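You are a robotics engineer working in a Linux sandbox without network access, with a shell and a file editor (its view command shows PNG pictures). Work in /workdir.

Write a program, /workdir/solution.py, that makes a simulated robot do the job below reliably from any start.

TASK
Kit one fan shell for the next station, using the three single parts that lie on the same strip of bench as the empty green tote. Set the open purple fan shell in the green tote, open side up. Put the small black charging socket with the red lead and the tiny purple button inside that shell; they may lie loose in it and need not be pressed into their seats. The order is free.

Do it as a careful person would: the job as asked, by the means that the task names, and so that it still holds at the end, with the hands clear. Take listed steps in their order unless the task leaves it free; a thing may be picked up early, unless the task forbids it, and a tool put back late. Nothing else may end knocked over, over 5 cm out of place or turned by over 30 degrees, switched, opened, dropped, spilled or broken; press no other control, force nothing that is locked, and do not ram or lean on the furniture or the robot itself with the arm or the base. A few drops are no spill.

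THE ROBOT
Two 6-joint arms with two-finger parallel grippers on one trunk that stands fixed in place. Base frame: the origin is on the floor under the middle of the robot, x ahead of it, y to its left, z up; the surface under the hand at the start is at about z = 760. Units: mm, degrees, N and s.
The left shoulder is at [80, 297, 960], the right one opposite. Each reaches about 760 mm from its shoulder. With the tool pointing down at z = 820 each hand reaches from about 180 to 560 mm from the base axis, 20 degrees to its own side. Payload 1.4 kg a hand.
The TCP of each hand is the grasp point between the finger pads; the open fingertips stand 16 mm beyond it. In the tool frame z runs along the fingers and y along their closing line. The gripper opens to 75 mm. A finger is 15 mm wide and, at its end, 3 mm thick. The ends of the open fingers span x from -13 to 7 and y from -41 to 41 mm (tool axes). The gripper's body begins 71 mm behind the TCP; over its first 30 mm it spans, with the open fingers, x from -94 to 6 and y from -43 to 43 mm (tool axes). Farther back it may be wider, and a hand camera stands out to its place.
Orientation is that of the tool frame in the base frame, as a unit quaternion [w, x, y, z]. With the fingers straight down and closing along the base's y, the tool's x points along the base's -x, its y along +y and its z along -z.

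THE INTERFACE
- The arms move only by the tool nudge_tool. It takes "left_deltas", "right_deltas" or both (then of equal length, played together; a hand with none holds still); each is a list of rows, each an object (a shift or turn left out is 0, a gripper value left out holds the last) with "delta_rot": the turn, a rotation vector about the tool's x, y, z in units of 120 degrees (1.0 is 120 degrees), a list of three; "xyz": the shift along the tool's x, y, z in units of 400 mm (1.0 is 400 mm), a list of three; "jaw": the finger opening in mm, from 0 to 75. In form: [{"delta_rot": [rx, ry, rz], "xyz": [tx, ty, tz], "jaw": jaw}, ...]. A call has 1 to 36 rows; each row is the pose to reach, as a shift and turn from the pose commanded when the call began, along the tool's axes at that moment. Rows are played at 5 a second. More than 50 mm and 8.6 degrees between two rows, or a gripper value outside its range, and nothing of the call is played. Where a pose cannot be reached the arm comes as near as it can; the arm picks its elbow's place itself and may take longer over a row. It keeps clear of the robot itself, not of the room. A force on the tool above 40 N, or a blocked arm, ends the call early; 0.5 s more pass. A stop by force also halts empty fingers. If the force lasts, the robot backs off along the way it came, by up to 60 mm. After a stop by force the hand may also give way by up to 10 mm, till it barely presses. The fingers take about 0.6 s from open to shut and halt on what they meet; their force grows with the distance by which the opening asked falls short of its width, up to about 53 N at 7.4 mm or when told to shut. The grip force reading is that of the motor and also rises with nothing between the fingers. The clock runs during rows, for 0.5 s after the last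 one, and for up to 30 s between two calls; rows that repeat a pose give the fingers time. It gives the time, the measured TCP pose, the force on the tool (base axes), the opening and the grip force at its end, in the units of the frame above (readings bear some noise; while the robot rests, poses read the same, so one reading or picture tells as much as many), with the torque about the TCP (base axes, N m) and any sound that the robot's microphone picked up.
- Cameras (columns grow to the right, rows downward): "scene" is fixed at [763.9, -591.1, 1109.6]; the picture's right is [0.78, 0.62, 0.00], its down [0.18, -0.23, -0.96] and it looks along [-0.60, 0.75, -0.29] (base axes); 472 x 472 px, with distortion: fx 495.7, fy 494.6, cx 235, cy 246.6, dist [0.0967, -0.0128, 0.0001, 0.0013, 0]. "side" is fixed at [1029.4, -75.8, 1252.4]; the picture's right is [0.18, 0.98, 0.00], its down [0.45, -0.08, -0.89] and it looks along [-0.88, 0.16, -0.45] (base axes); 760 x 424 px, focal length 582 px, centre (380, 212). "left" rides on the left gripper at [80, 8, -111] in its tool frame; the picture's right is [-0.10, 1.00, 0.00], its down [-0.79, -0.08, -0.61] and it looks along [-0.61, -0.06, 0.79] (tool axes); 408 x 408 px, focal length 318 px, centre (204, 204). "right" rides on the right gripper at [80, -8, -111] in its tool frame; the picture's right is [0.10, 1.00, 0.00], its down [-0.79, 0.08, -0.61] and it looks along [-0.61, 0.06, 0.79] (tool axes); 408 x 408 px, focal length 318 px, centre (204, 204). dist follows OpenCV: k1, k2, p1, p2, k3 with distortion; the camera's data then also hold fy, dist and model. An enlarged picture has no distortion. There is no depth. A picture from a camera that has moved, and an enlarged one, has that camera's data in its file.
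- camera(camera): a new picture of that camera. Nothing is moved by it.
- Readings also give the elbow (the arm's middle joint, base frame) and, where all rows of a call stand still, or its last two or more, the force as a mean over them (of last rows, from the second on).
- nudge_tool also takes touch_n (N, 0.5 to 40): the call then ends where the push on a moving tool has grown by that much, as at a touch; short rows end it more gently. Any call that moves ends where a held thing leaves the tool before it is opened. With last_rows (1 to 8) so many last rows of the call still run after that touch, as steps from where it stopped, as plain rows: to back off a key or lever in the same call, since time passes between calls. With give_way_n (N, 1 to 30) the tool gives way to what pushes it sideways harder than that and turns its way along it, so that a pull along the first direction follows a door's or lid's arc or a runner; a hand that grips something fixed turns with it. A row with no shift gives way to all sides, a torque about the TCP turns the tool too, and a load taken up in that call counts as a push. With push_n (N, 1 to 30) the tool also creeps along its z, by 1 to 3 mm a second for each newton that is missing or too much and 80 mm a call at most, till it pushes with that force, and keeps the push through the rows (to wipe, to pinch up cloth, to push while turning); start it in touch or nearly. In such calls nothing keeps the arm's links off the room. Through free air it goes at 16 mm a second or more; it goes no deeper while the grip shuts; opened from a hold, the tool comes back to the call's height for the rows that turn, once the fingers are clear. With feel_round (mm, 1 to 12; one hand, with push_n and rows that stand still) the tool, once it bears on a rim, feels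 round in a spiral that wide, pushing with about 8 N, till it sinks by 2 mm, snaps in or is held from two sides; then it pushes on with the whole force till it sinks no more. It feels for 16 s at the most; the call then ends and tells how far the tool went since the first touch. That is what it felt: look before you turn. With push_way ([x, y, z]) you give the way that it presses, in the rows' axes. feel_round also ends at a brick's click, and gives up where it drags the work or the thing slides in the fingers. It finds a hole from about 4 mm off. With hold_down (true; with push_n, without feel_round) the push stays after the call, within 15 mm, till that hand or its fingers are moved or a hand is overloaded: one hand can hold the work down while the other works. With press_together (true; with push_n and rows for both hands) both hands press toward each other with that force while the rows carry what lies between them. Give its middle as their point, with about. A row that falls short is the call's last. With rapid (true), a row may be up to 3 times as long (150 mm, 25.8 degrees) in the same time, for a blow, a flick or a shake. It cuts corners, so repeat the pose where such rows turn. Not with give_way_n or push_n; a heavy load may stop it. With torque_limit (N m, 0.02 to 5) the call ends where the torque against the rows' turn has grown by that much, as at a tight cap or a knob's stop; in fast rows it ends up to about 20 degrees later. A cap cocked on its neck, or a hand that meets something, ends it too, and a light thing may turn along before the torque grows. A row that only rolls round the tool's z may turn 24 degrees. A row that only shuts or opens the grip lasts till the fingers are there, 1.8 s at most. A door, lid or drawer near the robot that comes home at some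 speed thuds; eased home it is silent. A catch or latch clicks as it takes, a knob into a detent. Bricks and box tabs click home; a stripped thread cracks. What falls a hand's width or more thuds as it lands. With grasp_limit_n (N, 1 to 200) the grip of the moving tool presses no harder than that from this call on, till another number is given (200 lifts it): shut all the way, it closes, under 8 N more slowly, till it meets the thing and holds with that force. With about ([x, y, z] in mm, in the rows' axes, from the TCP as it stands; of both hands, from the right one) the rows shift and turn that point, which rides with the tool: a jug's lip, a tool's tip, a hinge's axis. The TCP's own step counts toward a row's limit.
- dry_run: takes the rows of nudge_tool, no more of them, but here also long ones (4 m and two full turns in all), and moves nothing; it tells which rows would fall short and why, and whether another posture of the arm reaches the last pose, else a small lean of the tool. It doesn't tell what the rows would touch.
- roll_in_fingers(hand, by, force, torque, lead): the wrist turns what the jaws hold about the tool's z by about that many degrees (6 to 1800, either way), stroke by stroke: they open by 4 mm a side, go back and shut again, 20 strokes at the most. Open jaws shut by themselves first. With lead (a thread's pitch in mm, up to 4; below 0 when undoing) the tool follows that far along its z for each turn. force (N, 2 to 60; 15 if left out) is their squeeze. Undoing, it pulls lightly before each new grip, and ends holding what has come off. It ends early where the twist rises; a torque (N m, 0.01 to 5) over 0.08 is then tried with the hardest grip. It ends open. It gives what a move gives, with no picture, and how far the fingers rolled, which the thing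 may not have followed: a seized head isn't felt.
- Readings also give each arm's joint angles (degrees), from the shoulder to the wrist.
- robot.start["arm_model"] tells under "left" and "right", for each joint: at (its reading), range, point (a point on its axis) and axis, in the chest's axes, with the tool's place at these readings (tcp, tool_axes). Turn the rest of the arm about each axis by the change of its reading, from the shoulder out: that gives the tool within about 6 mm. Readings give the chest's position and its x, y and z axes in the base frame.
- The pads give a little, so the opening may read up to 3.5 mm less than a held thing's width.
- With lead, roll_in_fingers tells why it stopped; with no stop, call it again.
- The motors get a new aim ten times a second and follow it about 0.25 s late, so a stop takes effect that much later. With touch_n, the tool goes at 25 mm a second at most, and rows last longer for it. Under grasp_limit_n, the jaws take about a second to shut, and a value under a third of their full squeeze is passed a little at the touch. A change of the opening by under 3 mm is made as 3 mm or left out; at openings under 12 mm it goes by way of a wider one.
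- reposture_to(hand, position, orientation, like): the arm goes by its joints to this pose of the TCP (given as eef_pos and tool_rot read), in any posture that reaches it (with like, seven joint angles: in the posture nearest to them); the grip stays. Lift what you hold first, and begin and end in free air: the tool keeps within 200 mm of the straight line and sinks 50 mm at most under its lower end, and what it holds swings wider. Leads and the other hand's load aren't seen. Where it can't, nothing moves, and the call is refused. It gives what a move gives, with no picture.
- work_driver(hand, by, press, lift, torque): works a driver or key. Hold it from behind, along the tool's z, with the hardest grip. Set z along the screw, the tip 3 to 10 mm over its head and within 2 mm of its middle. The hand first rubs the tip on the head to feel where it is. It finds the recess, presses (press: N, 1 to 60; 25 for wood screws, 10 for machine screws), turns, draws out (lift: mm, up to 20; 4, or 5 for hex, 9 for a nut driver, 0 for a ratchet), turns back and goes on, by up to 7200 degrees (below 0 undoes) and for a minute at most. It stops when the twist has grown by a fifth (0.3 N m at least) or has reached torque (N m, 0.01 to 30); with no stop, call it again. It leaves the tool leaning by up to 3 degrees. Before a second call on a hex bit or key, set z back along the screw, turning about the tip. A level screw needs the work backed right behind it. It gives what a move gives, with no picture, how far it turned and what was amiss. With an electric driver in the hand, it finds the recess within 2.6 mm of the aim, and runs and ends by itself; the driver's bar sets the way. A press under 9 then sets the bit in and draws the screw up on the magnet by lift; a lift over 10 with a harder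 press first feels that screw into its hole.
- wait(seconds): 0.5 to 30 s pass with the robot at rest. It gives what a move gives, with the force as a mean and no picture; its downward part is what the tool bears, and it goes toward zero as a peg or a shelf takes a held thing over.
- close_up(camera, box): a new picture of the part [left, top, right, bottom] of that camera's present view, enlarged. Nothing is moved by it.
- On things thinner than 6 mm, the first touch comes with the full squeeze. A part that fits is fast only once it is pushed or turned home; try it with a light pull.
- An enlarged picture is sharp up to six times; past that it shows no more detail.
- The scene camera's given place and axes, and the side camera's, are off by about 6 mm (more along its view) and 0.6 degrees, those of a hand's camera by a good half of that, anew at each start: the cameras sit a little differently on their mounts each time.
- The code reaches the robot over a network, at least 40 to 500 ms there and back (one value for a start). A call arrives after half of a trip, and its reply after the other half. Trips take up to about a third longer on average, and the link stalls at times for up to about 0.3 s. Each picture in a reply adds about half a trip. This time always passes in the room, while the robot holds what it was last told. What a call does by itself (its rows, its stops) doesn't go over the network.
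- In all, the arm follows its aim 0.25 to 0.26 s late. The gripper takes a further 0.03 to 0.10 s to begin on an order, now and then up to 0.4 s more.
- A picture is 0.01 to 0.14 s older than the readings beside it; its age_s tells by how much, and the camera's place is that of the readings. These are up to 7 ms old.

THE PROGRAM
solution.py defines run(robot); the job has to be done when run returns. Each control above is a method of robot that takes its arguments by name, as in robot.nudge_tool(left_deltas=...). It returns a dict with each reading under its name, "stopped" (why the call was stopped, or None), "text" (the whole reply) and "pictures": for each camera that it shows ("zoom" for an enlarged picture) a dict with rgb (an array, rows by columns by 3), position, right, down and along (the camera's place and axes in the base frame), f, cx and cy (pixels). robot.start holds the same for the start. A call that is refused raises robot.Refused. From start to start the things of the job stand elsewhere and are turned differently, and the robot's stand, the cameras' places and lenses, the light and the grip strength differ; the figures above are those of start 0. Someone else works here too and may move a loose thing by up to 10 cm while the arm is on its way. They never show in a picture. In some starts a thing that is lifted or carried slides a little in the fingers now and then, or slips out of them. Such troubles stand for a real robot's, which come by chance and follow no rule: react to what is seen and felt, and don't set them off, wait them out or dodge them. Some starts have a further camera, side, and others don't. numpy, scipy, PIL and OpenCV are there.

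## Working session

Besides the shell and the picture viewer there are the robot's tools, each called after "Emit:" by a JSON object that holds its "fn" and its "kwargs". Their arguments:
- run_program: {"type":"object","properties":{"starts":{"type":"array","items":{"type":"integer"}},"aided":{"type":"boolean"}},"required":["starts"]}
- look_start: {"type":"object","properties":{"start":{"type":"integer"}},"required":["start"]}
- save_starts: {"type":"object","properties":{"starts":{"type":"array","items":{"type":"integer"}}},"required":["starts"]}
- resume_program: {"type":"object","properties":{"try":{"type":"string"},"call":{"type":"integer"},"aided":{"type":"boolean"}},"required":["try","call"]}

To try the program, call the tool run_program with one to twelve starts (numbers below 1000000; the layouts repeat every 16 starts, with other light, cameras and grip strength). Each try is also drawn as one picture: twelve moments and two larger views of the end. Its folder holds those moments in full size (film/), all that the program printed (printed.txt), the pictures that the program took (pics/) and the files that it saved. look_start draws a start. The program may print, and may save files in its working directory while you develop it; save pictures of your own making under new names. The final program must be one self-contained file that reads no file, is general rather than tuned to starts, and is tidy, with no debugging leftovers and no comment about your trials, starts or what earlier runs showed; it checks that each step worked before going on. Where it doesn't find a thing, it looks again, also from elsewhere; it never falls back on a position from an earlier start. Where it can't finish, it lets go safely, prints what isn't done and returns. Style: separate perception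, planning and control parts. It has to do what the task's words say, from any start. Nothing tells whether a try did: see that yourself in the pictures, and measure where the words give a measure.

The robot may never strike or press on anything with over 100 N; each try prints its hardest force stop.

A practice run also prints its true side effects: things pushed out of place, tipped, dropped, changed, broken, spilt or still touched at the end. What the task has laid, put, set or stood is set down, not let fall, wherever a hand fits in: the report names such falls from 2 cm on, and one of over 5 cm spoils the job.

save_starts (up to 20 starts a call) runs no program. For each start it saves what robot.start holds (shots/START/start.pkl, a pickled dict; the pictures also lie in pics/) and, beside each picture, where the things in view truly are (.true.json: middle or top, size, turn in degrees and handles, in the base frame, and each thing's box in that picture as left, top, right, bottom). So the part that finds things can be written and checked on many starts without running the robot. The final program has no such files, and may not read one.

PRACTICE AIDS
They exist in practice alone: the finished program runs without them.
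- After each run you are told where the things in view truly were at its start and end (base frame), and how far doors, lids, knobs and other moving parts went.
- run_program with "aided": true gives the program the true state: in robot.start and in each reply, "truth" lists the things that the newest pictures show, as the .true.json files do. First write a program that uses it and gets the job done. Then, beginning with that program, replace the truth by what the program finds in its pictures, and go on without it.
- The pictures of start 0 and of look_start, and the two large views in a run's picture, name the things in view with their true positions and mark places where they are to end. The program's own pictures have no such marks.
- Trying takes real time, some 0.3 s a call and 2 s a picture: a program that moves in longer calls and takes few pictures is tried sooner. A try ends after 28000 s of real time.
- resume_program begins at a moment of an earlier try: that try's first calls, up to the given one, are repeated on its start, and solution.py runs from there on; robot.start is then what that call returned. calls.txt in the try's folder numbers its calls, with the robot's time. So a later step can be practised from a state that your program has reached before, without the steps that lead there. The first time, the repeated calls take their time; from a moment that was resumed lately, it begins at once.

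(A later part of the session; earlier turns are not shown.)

Emit:
{"fn": "run_program", "kwargs": {"starts": [208,209,210,211,212,213,214,215,216,217,218,219], "aided": false}}

```text
start 208: the program ran to its end; ended at 249 s after 151 calls; force stops 0; side effects: none; picture: runs/029_start208/film.png
truly, at the start (base frame, mm): fan shell middle [469.0, 280.0, 774.0], turned 49.0 degrees; passed tote middle [347.0, -3.0, 790.0], turned -68.0 degrees; charging socket middle [441.0, -196.0, 764.0], turned 130.0 degrees; small button middle [334.0, 260.0, 762.0], turned 175.0 degrees; socket lead middle [426.0, -167.0, 763.0], turned to -0.0 degrees (shut 0.0, open 105.0); marker pen middle [365.0, 450.0, 769.0], turned 90.0 degrees; kitchen scale middle [385.0, -350.0, 769.0], turned -90.0 degrees; kitchen scale tare button middle [299.0, -405.0, 779.0], slid to -0.0 (shut 0.0, open 2.0)
truly, at the end (base frame, mm): fan shell middle [361.0, -18.0, 777.0], turned -144.0 degrees; passed tote middle [347.0, -3.0, 790.0], turned -68.0 degrees; charging socket middle [393.0, 7.0, 770.0], turned -141.0 degrees; small button middle [373.0, -5.0, 768.0], turned 122.0 degrees; kitchen scale tare button middle [299.0, -405.0, 779.0], slid to -0.0 (shut 0.0, open 2.0); counting dish middle [320.0, -522.0, 775.0], turned 93.0 degrees; marker pen middle [365.0, 450.0, 769.0], turned 90.0 degrees; kitchen scale middle [385.0, -350.0, 769.0], turned -90.0 degrees
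truly, parts that move: socket lead turns from 0 (shut) to 105 (open) degrees: -0 at the start, -0.1 to 23.8 on the way, 23.8 at the end; kitchen scale tare button slides from 0 (shut) to 2 (open) mm: -0 at the start, -0 to -0 on the way, -0 at the end
The fan shell is kitted.

start 209: the program ran to its end; ended at 281 s after 139 calls; force stops 0; side effects: none; picture: runs/029_start209/film.png
truly, at the start (base frame, mm): fan shell middle [386.0, 260.0, 774.0], turned 53.0 degrees; passed tote middle [320.0, 63.0, 790.0], turned -91.0 degrees; charging socket middle [441.0, -146.0, 764.0], turned 130.0 degrees; small button middle [345.0, 360.0, 762.0], turned -123.0 degrees; marker pen middle [365.0, 500.0, 769.0], turned 90.0 degrees; socket lead middle [426.0, -117.0, 763.0], turned to -0.0 degrees (shut 0.0, open 105.0); kitchen scale middle [385.0, -300.0, 769.0], turned -90.0 degrees; kitchen scale tare button middle [299.0, -355.0, 779.0], slid to -0.0 (shut 0.0, open 2.0)
truly, at the end (base frame, mm): fan shell middle [321.0, 43.0, 777.0], turned -136.0 degrees; passed tote middle [320.0, 63.0, 790.0], turned -91.0 degrees; charging socket middle [348.0, 71.0, 770.0], turned -130.0 degrees; small button middle [332.0, 52.0, 768.0], turned -48.0 degrees; kitchen scale tare button middle [299.0, -355.0, 779.0], slid to -0.0 (shut 0.0, open 2.0); counting dish middle [320.0, -472.0, 775.0], turned 93.0 degrees; marker pen middle [365.0, 500.0, 769.0], turned 90.0 degrees; kitchen scale middle [385.0, -300.0, 769.0], turned -90.0 degrees; third left spares cabinet drawer middle [450.0, -616.0, 841.0], slid to 0.0 (shut 0.0, open 109.0); bottom left spares cabinet drawer middle [450.0, -616.0, 783.0], slid to 0.0 (shut 0.0, open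 109.0); socket lead middle [322.0, 52.0, 768.0], turned to 9.5 degrees (shut 0.0, open 105.0); top drawer unit drawer middle [356.0, -580.0, 560.0], slid to 0.0 (shut 0.0, open 165.0)
truly, parts that move: socket lead turns from 0 (shut) to 105 (open) degrees: -0 at the start, -0.1 to 9.5 on the way, 9.5 at the end; kitchen scale tare button slides from 0 (shut) to 2 (open) mm: -0 at the start, -0 to -0 on the way, -0 at the end; bottom left spares cabinet drawer slides from 0 (shut) to 109 (open) mm: 0 at the start, 0 to 0 on the way, 0 at the end; top drawer unit drawer slides from 0 (shut) to 165 (open) mm: 0 at the start, 0 to 0 on the way, 0 at the end; third left spares cabinet drawer slides from 0 (shut) to 109 (open) mm: 0 at the start, 0 to 0 on the way, 0 at the end
The fan shell is kitted.

start 210: the program ran to its end; ended at 286 s after 148 calls; force stops 0; side effects: none; picture: runs/029_start210/film.png
truly, at the start (base frame, mm): fan shell middle [510.0, 308.0, 774.0], turned -161.0 degrees; passed tote middle [397.0, 14.0, 790.0], turned -66.0 degrees; charging socket middle [491.0, -196.0, 764.0], turned 130.0 degrees; small button middle [349.0, 266.0, 762.0], turned 113.0 degrees; marker pen middle [415.0, 450.0, 769.0], turned 90.0 degrees; socket lead middle [476.0, -167.0, 763.0], turned to -0.0 degrees (shut 0.0, open 105.0); kitchen scale middle [435.0, -350.0, 769.0], turned -90.0 degrees
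truly, at the end (base frame, mm): fan shell middle [415.0, -25.0, 777.0], turned -156.0 degrees; passed tote middle [397.0, 14.0, 790.0], turned -66.0 degrees; charging socket middle [451.0, -8.0, 770.0], turned -149.0 degrees; small button middle [429.0, -21.0, 768.0], turned -155.0 degrees; kitchen scale tare button middle [349.0, -405.0, 779.0], slid to -0.0 (shut 0.0, open 2.0); counting dish middle [370.0, -522.0, 775.0], turned 93.0 degrees; marker pen middle [415.0, 450.0, 769.0], turned 90.0 degrees; kitchen scale middle [435.0, -350.0, 769.0], turned -90.0 degrees; bottom left spares cabinet drawer middle [500.0, -666.0, 783.0], slid to 0.0 (shut 0.0, open 109.0)
truly, parts that move: socket lead turns from 0 (shut) to 105 (open) degrees: -0 at the start, -0.1 to 3.9 on the way, 3.9 at the end; kitchen scale tare button slides from 0 (shut) to 2 (open) mm: -0 at the start, -0 to -0 on the way, -0 at the end; bottom left spares cabinet drawer slides from 0 (shut) to 109 (open) mm: 0 at the start, 0 to 0 on the way, 0 at the end
The fan shell is kitted.

start 211: the program ran to its end; ended at 259 s after 143 calls; force stops 0; side effects: none; picture: runs/029_start211/film.png
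truly, at the start (base frame, mm): fan shell middle [465.0, 173.0, 774.0], turned -162.0 degrees; passed tote middle [387.0, 14.0, 790.0], turned 180.0 degrees; charging socket middle [491.0, -196.0, 764.0], turned 130.0 degrees; small button middle [342.0, 159.0, 762.0], turned 84.0 degrees; marker pen middle [415.0, 450.0, 769.0], turned 90.0 degrees; socket lead middle [476.0, -167.0, 763.0], turned to -0.0 degrees (shut 0.0, open 105.0); kitchen scale middle [435.0, -350.0, 769.0], turned -90.0 degrees; kitchen scale tare button middle [349.0, -405.0, 779.0], slid to -0.0 (shut 0.0, open 2.0)
truly, at the end (base frame, mm): fan shell middle [409.0, -1.0, 777.0], turned 179.0 degrees; passed tote middle [387.0, 14.0, 790.0], turned 180.0 degrees; charging socket middle [440.0, -2.0, 772.0], turned -180.0 degrees; small button middle [421.0, -3.0, 768.0], turned -11.0 degrees; kitchen scale tare button middle [349.0, -405.0, 779.0], slid to -0.0 (shut 0.0, open 2.0); counting dish middle [370.0, -522.0, 775.0], turned 93.0 degrees; kitchen scale middle [435.0, -350.0, 769.0], turned -90.0 degrees; third left spares cabinet drawer middle [500.0, -666.0, 841.0], slid to 0.0 (shut 0.0, open 109.0); bottom left spares cabinet drawer middle [500.0, -666.0, 783.0], slid to 0.0 (shut 0.0, open 109.0)
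truly, parts that move: socket lead turns from 0 (shut) to 105 (open) degrees: -0 at the start, -0.1 to 33.2 on the way, 33.2 at the end; kitchen scale tare button slides from 0 (shut) to 2 (open) mm: -0 at the start, -0 to -0 on the way, -0 at the end; third left spares cabinet drawer slides from 0 (shut) to 109 (open) mm: 0 at the start, 0 to 0 on the way, 0 at the end; bottom left spares cabinet drawer slides from 0 (shut) to 109 (open) mm: 0 at the start, 0 to 0 on the way, 0 at the end
The fan shell is kitted.

start 212: the program ran to its end; ended at 316 s after 162 calls; force stops 0; side effects: none; picture: runs/029_start212/film.png
truly, at the start (base frame, mm): fan shell middle [557.0, 216.0, 774.0], turned 134.0 degrees; passed tote middle [449.0, 25.0, 790.0], turned 13.0 degrees; charging socket middle [541.0, -195.0, 764.0], turned 130.0 degrees; small button middle [423.0, 324.0, 762.0], turned -11.0 degrees; marker pen middle [465.0, 450.0, 769.0], turned 90.0 degrees; socket lead middle [526.0, -167.0, 763.0], turned to -0.0 degrees (shut 0.0, open 105.0); kitchen scale middle [485.0, -350.0, 769.0], turned -90.0 degrees; kitchen scale tare button middle [399.0, -405.0, 779.0], slid to -0.0 (shut 0.0, open 2.0)
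truly, at the end (base frame, mm): fan shell middle [411.0, 13.0, 777.0], turned 103.0 degrees; passed tote middle [449.0, 25.0, 790.0], turned 13.0 degrees; charging socket middle [417.0, -20.0, 770.0], turned 109.0 degrees; small button middle [416.0, -1.0, 768.0], turned -168.0 degrees; kitchen scale tare button middle [399.0, -405.0, 779.0], slid to -0.0 (shut 0.0, open 2.0); counting dish middle [420.0, -522.0, 775.0], turned 93.0 degrees; marker pen middle [465.0, 450.0, 769.0], turned 90.0 degrees; kitchen scale middle [485.0, -350.0, 769.0], turned -90.0 degrees; bottom left spares cabinet drawer middle [550.0, -665.0, 783.0], slid to 0.0 (shut 0.0, open 109.0)
truly, parts that move: socket lead turns from 0 (shut) to 105 (open) degrees: -0 at the start, -0.2 to 27.3 on the way, 27.2 at the end; kitchen scale tare button slides from 0 (shut) to 2 (open) mm: -0 at the start, -0 to -0 on the way, -0 at the end; bottom left spares cabinet drawer slides from 0 (shut) to 109 (open) mm: 0 at the start, 0 to 0 on the way, 0 at the end
The fan shell is kitted.

start 213: the program ran to its end; ended at 313 s after 166 calls; force stops 0; side effects: none; picture: runs/029_start213/film.png
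truly, at the start (base frame, mm): fan shell middle [418.0, 177.0, 774.0], turned -30.0 degrees; passed tote middle [472.0, -83.0, 790.0], turned -117.0 degrees; charging socket middle [541.0, -246.0, 764.0], turned 130.0 degrees; small button middle [503.0, 205.0, 762.0], turned -151.0 degrees; marker pen middle [465.0, 400.0, 769.0], turned 90.0 degrees; socket lead middle [526.0, -217.0, 763.0], turned to -0.0 degrees (shut 0.0, open 105.0); kitchen scale middle [485.0, -400.0, 769.0], turned -90.0 degrees; kitchen scale tare button middle [399.0, -455.0, 779.0], slid to -0.0 (shut 0.0, open 2.0)
truly, at the end (base frame, mm): fan shell middle [451.0, -49.0, 777.0], turned 63.0 degrees; passed tote middle [471.0, -82.0, 790.0], turned -118.0 degrees; charging socket middle [451.0, -44.0, 769.0], turned -114.0 degrees; small button middle [444.0, -65.0, 768.0], turned 153.0 degrees; kitchen scale tare button middle [399.0, -455.0, 779.0], slid to -0.0 (shut 0.0, open 2.0); marker pen middle [465.0, 400.0, 769.0], turned 90.0 degrees; counting dish middle [420.0, -572.0, 775.0], turned 93.0 degrees; kitchen scale middle [485.0, -400.0, 769.0], turned -90.0 degrees; socket lead middle [431.0, -69.0, 768.0], turned to -4.2 degrees (shut 0.0, open 105.0)
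truly, parts that move: socket lead turns from 0 (shut) to 105 (open) degrees: -0 at the start, -34.1 to -0 on the way, -4.2 at the end; kitchen scale tare button slides from 0 (shut) to 2 (open) mm: -0 at the start, -0 to -0 on the way, -0 at the end
The fan shell is kitted.

start 214: the program ran to its end; ended at 248 s after 163 calls; force stops 0; side effects: none; picture: runs/029_start214/film.png
truly, at the start (base frame, mm): fan shell middle [426.0, 270.0, 774.0], turned -15.0 degrees; passed tote middle [381.0, 31.0, 790.0], turned 12.0 degrees; charging socket middle [491.0, -195.0, 764.0], turned 130.0 degrees; small button middle [351.0, 197.0, 762.0], turned 119.0 degrees; socket lead middle [476.0, -167.0, 763.0], turned to -0.0 degrees (shut 0.0, open 105.0); marker pen middle [415.0, 450.0, 769.0], turned 90.0 degrees; kitchen scale middle [435.0, -350.0, 769.0], turned -90.0 degrees; kitchen scale tare button middle [349.0, -405.0, 779.0], slid to -0.0 (shut 0.0, open 2.0)
truly, at the end (base frame, mm): fan shell middle [370.0, -3.0, 777.0], turned 13.0 degrees; passed tote middle [381.0, 31.0, 790.0], turned 12.0 degrees; charging socket middle [341.0, -5.0, 771.0], turned 17.0 degrees; small button middle [359.0, 1.0, 768.0], turned 104.0 degrees; kitchen scale tare button middle [349.0, -405.0, 779.0], slid to -0.0 (shut 0.0, open 2.0); marker pen middle [415.0, 450.0, 769.0], turned 90.0 degrees; counting dish middle [370.0, -522.0, 775.0], turned 93.0 degrees; kitchen scale middle [435.0, -350.0, 769.0], turned -90.0 degrees; bottom left spares cabinet drawer middle [500.0, -665.0, 783.0], slid to 0.0 (shut 0.0, open 109.0)
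truly, parts that move: socket lead turns from 0 (shut) to 105 (open) degrees: -0 at the start, -0.1 to 20.9 on the way, 20.8 at the end; kitchen scale tare button slides from 0 (shut) to 2 (open) mm: -0 at the start, -0 to -0 on the way, -0 at the end; bottom left spares cabinet drawer slides from 0 (shut) to 109 (open) mm: 0 at the start, 0 to 0 on the way, 0 at the end
Setback: the fan shell isn't where it was
The fan shell is kitted.

start 215: the program ran to its end; ended at 293 s after 156 calls; force stops 0; side effects: none; picture: runs/029_start215/film.png
truly, at the start (base frame, mm): fan shell middle [413.0, 342.0, 774.0], turned -94.0 degrees; passed tote middle [354.0, 41.0, 790.0], turned -145.0 degrees; charging socket middle [441.0, -146.0, 764.0], turned 130.0 degrees; small button middle [316.0, 230.0, 762.0], turned 67.0 degrees; socket lead middle [426.0, -117.0, 763.0], turned to -0.0 degrees (shut 0.0, open 105.0); marker pen middle [365.0, 500.0, 769.0], turned 90.0 degrees; kitchen scale middle [385.0, -300.0, 769.0], turned -90.0 degrees; kitchen scale tare button middle [299.0, -355.0, 779.0], slid to -0.0 (shut 0.0, open 2.0)
truly, at the end (base frame, mm): fan shell middle [353.0, 2.0, 777.0], turned 35.0 degrees; passed tote middle [354.0, 41.0, 790.0], turned -145.0 degrees; charging socket middle [323.0, -12.0, 772.0], turned 47.0 degrees; small button middle [343.0, -9.0, 768.0], turned 32.0 degrees; kitchen scale tare button middle [299.0, -355.0, 779.0], slid to -0.0 (shut 0.0, open 2.0); counting dish middle [320.0, -472.0, 775.0], turned 93.0 degrees; marker pen middle [365.0, 500.0, 769.0], turned 90.0 degrees; kitchen scale middle [385.0, -300.0, 769.0], turned -90.0 degrees; third left spares cabinet drawer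 middle [450.0, -615.0, 841.0], slid to 0.0 (shut 0.0, open 109.0); bottom left spares cabinet drawer middle [450.0, -615.0, 783.0], slid to 0.0 (shut 0.0, open 109.0); top drawer unit drawer middle [356.0, -580.0, 560.0], slid to 0.0 (shut 0.0, open 165.0)
truly, parts that move: socket lead turns from 0 (shut) to 105 (open) degrees: -0 at the start, -0 to 34.4 on the way, 34.4 at the end; kitchen scale tare button slides from 0 (shut) to 2 (open) mm: -0 at the start, -0 to -0 on the way, -0 at the end; third left spares cabinet drawer slides from 0 (shut) to 109 (open) mm: 0 at the start, 0 to 0 on the way, 0 at the end; bottom left spares cabinet drawer slides from 0 (shut) to 109 (open) mm: 0 at the start, 0 to 0 on the way, 0 at the end; top drawer unit drawer slides from 0 (shut) to 165 (open) mm: 0 at the start, 0 to 0 on the way, 0 at the end
The fan shell is kitted.

start 216: the program ran to its end; ended at 265 s after 144 calls; force stops 0; side effects: none; picture: runs/029_start216/film.png
truly, at the start (base frame, mm): fan shell middle [491.0, 268.0, 774.0], turned 118.0 degrees; passed tote middle [425.0, -5.0, 790.0], turned 10.0 degrees; charging socket middle [491.0, -145.0, 764.0], turned 130.0 degrees; small button middle [374.0, 285.0, 762.0], turned -128.0 degrees; socket lead middle [476.0, -117.0, 763.0], turned to -0.0 degrees (shut 0.0, open 105.0); marker pen middle [415.0, 500.0, 769.0], turned 90.0 degrees; kitchen scale middle [435.0, -300.0, 769.0], turned -90.0 degrees; kitchen scale tare button middle [349.0, -355.0, 779.0], slid to -0.0 (shut 0.0, open 2.0)
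truly, at the end (base frame, mm): fan shell middle [384.0, -10.0, 777.0], turned 100.0 degrees; passed tote middle [425.0, -5.0, 790.0], turned 10.0 degrees; charging socket middle [388.0, -33.0, 775.0], turned 127.0 degrees; small button middle [386.0, -25.0, 768.0], turned 99.0 degrees; kitchen scale tare button middle [349.0, -355.0, 779.0], slid to -0.0 (shut 0.0, open 2.0); counting dish middle [370.0, -472.0, 775.0], turned 93.0 degrees; marker pen middle [415.0, 500.0, 769.0], turned 90.0 degrees; kitchen scale middle [435.0, -300.0, 769.0], turned -90.0 degrees; third left spares cabinet drawer middle [500.0, -615.0, 841.0], slid to 0.0 (shut 0.0, open 109.0); bottom left spares cabinet drawer middle [500.0, -615.0, 783.0], slid to 0.0 (shut 0.0, open 109.0)
truly, parts that move: socket lead turns from 0 (shut) to 105 (open) degrees: -0 at the start, -0.3 to -0 on the way, -0.3 at the end; kitchen scale tare button slides from 0 (shut) to 2 (open) mm: -0 at the start, -0 to -0 on the way, -0 at the end; third left spares cabinet drawer slides from 0 (shut) to 109 (open) mm: 0 at the start, 0 to 0 on the way, 0 at the end; bottom left spares cabinet drawer slides from 0 (shut) to 109 (open) mm: 0 at the start, 0 to 0 on the way, 0 at the end
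The fan shell is kitted.

start 217: the program ran to its end; ended at 266 s after 151 calls; force stops 0; side effects: none; picture: runs/029_start217/film.png
truly, at the start (base frame, mm): fan shell middle [553.0, 334.0, 774.0], turned -82.0 degrees; passed tote middle [430.0, -34.0, 790.0], turned -146.0 degrees; charging socket middle [491.0, -196.0, 764.0], turned 130.0 degrees; small button middle [346.0, 315.0, 762.0], turned 53.0 degrees; marker pen middle [415.0, 450.0, 769.0], turned 90.0 degrees; socket lead middle [476.0, -167.0, 763.0], turned to -0.0 degrees (shut 0.0, open 105.0); kitchen scale middle [435.0, -350.0, 769.0], turned -90.0 degrees
truly, at the end (base frame, mm): fan shell middle [422.0, -23.0, 777.0], turned 48.0 degrees; passed tote middle [430.0, -34.0, 790.0], turned -146.0 degrees; charging socket middle [401.0, -45.0, 770.0], turned 52.0 degrees; small button middle [417.0, -31.0, 768.0], turned -131.0 degrees; kitchen scale tare button middle [349.0, -405.0, 779.0], slid to -0.0 (shut 0.0, open 2.0); counting dish middle [370.0, -522.0, 775.0], turned 93.0 degrees; marker pen middle [415.0, 450.0, 769.0], turned 90.0 degrees; kitchen scale middle [435.0, -350.0, 769.0], turned -90.0 degrees; bottom left spares cabinet drawer middle [500.0, -666.0, 783.0], slid to 0.0 (shut 0.0, open 109.0)
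truly, parts that move: socket lead turns from 0 (shut) to 105 (open) degrees: -0 at the start, -0.1 to 24.4 on the way, 24.4 at the end; kitchen scale tare button slides from 0 (shut) to 2 (open) mm: -0 at the start, -0 to -0 on the way, -0 at the end; bottom left spares cabinet drawer slides from 0 (shut) to 109 (open) mm: 0 at the start, 0 to 0 on the way, 0 at the end
Setback: the fan shell isn't where it was
The fan shell is kitted.

start 218: the program ran to its end; ended at 339 s after 183 calls; force stops 0; side effects: none; picture: runs/029_start218/film.png
truly, at the start (base frame, mm): fan shell middle [544.0, 314.0, 774.0], turned -125.0 degrees; passed tote middle [395.0, -18.0, 790.0], turned -50.0 degrees; charging socket middle [491.0, -196.0, 764.0], turned 130.0 degrees; small button middle [419.0, 303.0, 762.0], turned -129.0 degrees; marker pen middle [415.0, 450.0, 769.0], turned 90.0 degrees; socket lead middle [476.0, -167.0, 763.0], turned to -0.0 degrees (shut 0.0, open 105.0); kitchen scale middle [435.0, -350.0, 769.0], turned -90.0 degrees
truly, at the end (base frame, mm): fan shell middle [421.0, -49.0, 777.0], turned -139.0 degrees; passed tote middle [395.0, -18.0, 790.0], turned -50.0 degrees; charging socket middle [445.0, -28.0, 772.0], turned -137.0 degrees; small button middle [432.0, -41.0, 768.0], turned -50.0 degrees; kitchen scale tare button middle [349.0, -405.0, 779.0], slid to -0.0 (shut 0.0, open 2.0); counting dish middle [370.0, -522.0, 775.0], turned 93.0 degrees; marker pen middle [415.0, 450.0, 769.0], turned 90.0 degrees; kitchen scale middle [435.0, -350.0, 769.0], turned -90.0 degrees; bottom left spares cabinet drawer middle [500.0, -666.0, 783.0], slid to 0.0 (shut 0.0, open 109.0)
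truly, parts that move: socket lead turns from 0 (shut) to 105 (open) degrees: -0 at the start, -0.1 to 27.8 on the way, 27.8 at the end; kitchen scale tare button slides from 0 (shut) to 2 (open) mm: -0 at the start, -0 to -0 on the way, -0 at the end; bottom left spares cabinet drawer slides from 0 (shut) to 109 (open) mm: 0 at the start, 0 to 0 on the way, 0 at the end
The fan shell is kitted.

start 219: the program ran to its end; ended at 327 s after 177 calls; force stops 0; side effects: none; picture: runs/029_start219/film.png
truly, at the start (base frame, mm): fan shell middle [496.0, 238.0, 774.0], turned -107.0 degrees; passed tote middle [358.0, -49.0, 790.0], turned -164.0 degrees; charging socket middle [441.0, -196.0, 764.0], turned 130.0 degrees; small button middle [366.0, 155.0, 762.0], turned -166.0 degrees; marker pen middle [365.0, 450.0, 769.0], turned 90.0 degrees; socket lead middle [426.0, -167.0, 763.0], turned to -0.0 degrees (shut 0.0, open 105.0); kitchen scale middle [385.0, -350.0, 769.0], turned -90.0 degrees; kitchen scale tare button middle [299.0, -405.0, 779.0], slid to -0.0 (shut 0.0, open 2.0)
truly, at the end (base frame, mm): fan shell middle [337.0, -71.0, 777.0], turned 16.0 degrees; passed tote middle [358.0, -49.0, 790.0], turned -164.0 degrees; charging socket middle [314.0, -73.0, 771.0], turned 22.0 degrees; small button middle [328.0, -83.0, 768.0], turned -163.0 degrees; kitchen scale tare button middle [299.0, -405.0, 779.0], slid to -0.0 (shut 0.0, open 2.0); marker pen middle [365.0, 450.0, 769.0], turned 90.0 degrees; counting dish middle [320.0, -522.0, 775.0], turned 93.0 degrees; kitchen scale middle [385.0, -350.0, 769.0], turned -90.0 degrees; bottom left spares cabinet drawer middle [450.0, -666.0, 783.0],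 slid to 0.0 (shut 0.0, open 109.0); socket lead middle [345.0, -69.0, 768.0], turned to 17.7 degrees (shut 0.0, open 105.0)
truly, parts that move: socket lead turns from 0 (shut) to 105 (open) degrees: -0 at the start, -0.3 to 17.7 on the way, 17.7 at the end; kitchen scale tare button slides from 0 (shut) to 2 (open) mm: -0 at the start, -0 to -0 on the way, -0 at the end; second left spares cabinet drawer slides from 0 (shut) to 109 (open) mm: 0 at the start, 0 to 0 on the way, 0 at the end; third middle spares cabinet drawer slides from 0 (shut) to 109 (open) mm: 0 at the start, 0 to 0 on the way, 0 at the end; third left spares cabinet drawer slides from 0 (shut) to 109 (open) mm: 0 at the start, 0 to 0 on the way, 0 at the end; bottom left spares cabinet drawer slides from 0 (shut) to 109 (open) mm: 0 at the start, 0 to 0 on the way, 0 at the end; bottom middle spares cabinet drawer slides from 0 (shut) to 109 (open) mm: 0 at the start, 0 to 0 on the way, 0 at the end
Setback: the fan shell isn't where it was
The fan shell is kitted.
```

```bash
cd /workdir && cat > dev/ends.py <<'EOF'
import sys,glob,cv2,numpy as np
ims=[]
for d in sorted(glob.glob(f'/workdir/runs/{int(sys.argv[1]):03d}_start*')):
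    f=sorted(glob.glob(d+'/pics/*zoom*.png'),key=lambda x:int(x.split('/')[-1].split('_')[0]))[-1]
    im=cv2.resize(cv2.imread(f),(400,400));cv2.putText(im,d.split('start')[-1],(6,24),0,0.8,(255,255,255),2);ims.append(im)
while len(ims)%4: ims.append(np.zeros_like(ims[0]))
cv2.imwrite(f'/workdir/view/ends{sys.argv[1]}.png',np.vstack([np.hstack(ims[i:i+4]) for i in range(0,len(ims),4)]))
EOF
python dev/ends.py 29; ls runs/029_start216; python - <<'EOF'
import numpy as np
D={208:((361,-18,-144),(347,-3,-68),(393,7),(373,-5)),209:((321,43,-136),(320,63,-91),(348,71),(332,52)),210:((415,-25,-156),(397,14,-66),(451,-8),(429,-21)),
211:((409,-1,179),(387,14,180),(440,-2),(421,-3)),212:((411,13,103),(449,25,13),(417,-20),(416,-1)),213:((451,-49,63),(471,-82,-118),(451,-44),(444,-65)),
214:((370,-3,13),(381,31,12),(341,-5),(359,1)),215:((353,2,35),(354,41,-145),(323,-12),(343,-9)),216:((384,-10,100),(425,-5,10),(388,-33),(386,-25)),
217:((422,-23,48),(430,-34,-146),(401,-45),(417,-31)),218:((421,-49,-139),(395,-18,-50),(445,-28),(432,-41)),219:((337,-71,16),(358,-49,-164),(314,-73),(328,-83))}
def loc(p,f):
    a=np.radians(f[2]);d=np.subtract(p[:2],f[:2]);return np.round([d@[np.cos(a),np.sin(a)],d@[-np.sin(a),np.cos(a)]])
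for k,(s,t,so,b) in D.items(): print(k,'shell in tote',loc(s,t),'socket in shell',loc(so,s),'button in shell',loc(b,s))
EOF
```

```text
calls.txt
film
film.png
pics
printed.txt
solution.py
208 shell in tote [19.  7.] socket in shell [-41.  -1.] button in shell [-17.  -3.]
209 shell in tote [20.  1.] socket in shell [-39.  -1.] button in shell [-14.   1.]
210 shell in tote [43.  1.] socket in shell [-40.  -1.] button in shell [-14.   2.]
211 shell in tote [-22.  15.] socket in shell [-31.   0.] button in shell [-12.   2.]
212 shell in tote [-40.  -3.] socket in shell [-34.   2.] button in shell [-15.  -2.]
213 shell in tote [-20. -33.] socket in shell [4. 2.] button in shell [-17.  -1.]
214 shell in tote [-18. -31.] socket in shell [-29.   5.] button in shell [-10.   6.]
215 shell in tote [23. 31.] socket in shell [-33.   6.] button in shell [-15.  -3.]
216 shell in tote [-41.   2.] socket in shell [-23.   0.] button in shell [-15.   1.]
217 shell in tote [  0. -14.] socket in shell [-30.   1.] button in shell [-9. -2.]
218 shell in tote [40. -0.] socket in shell [-32.  -0.] button in shell [-14.   1.]
219 shell in tote [26. 15.] socket in shell [-23.   4.] button in shell [-12.  -9.]
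```

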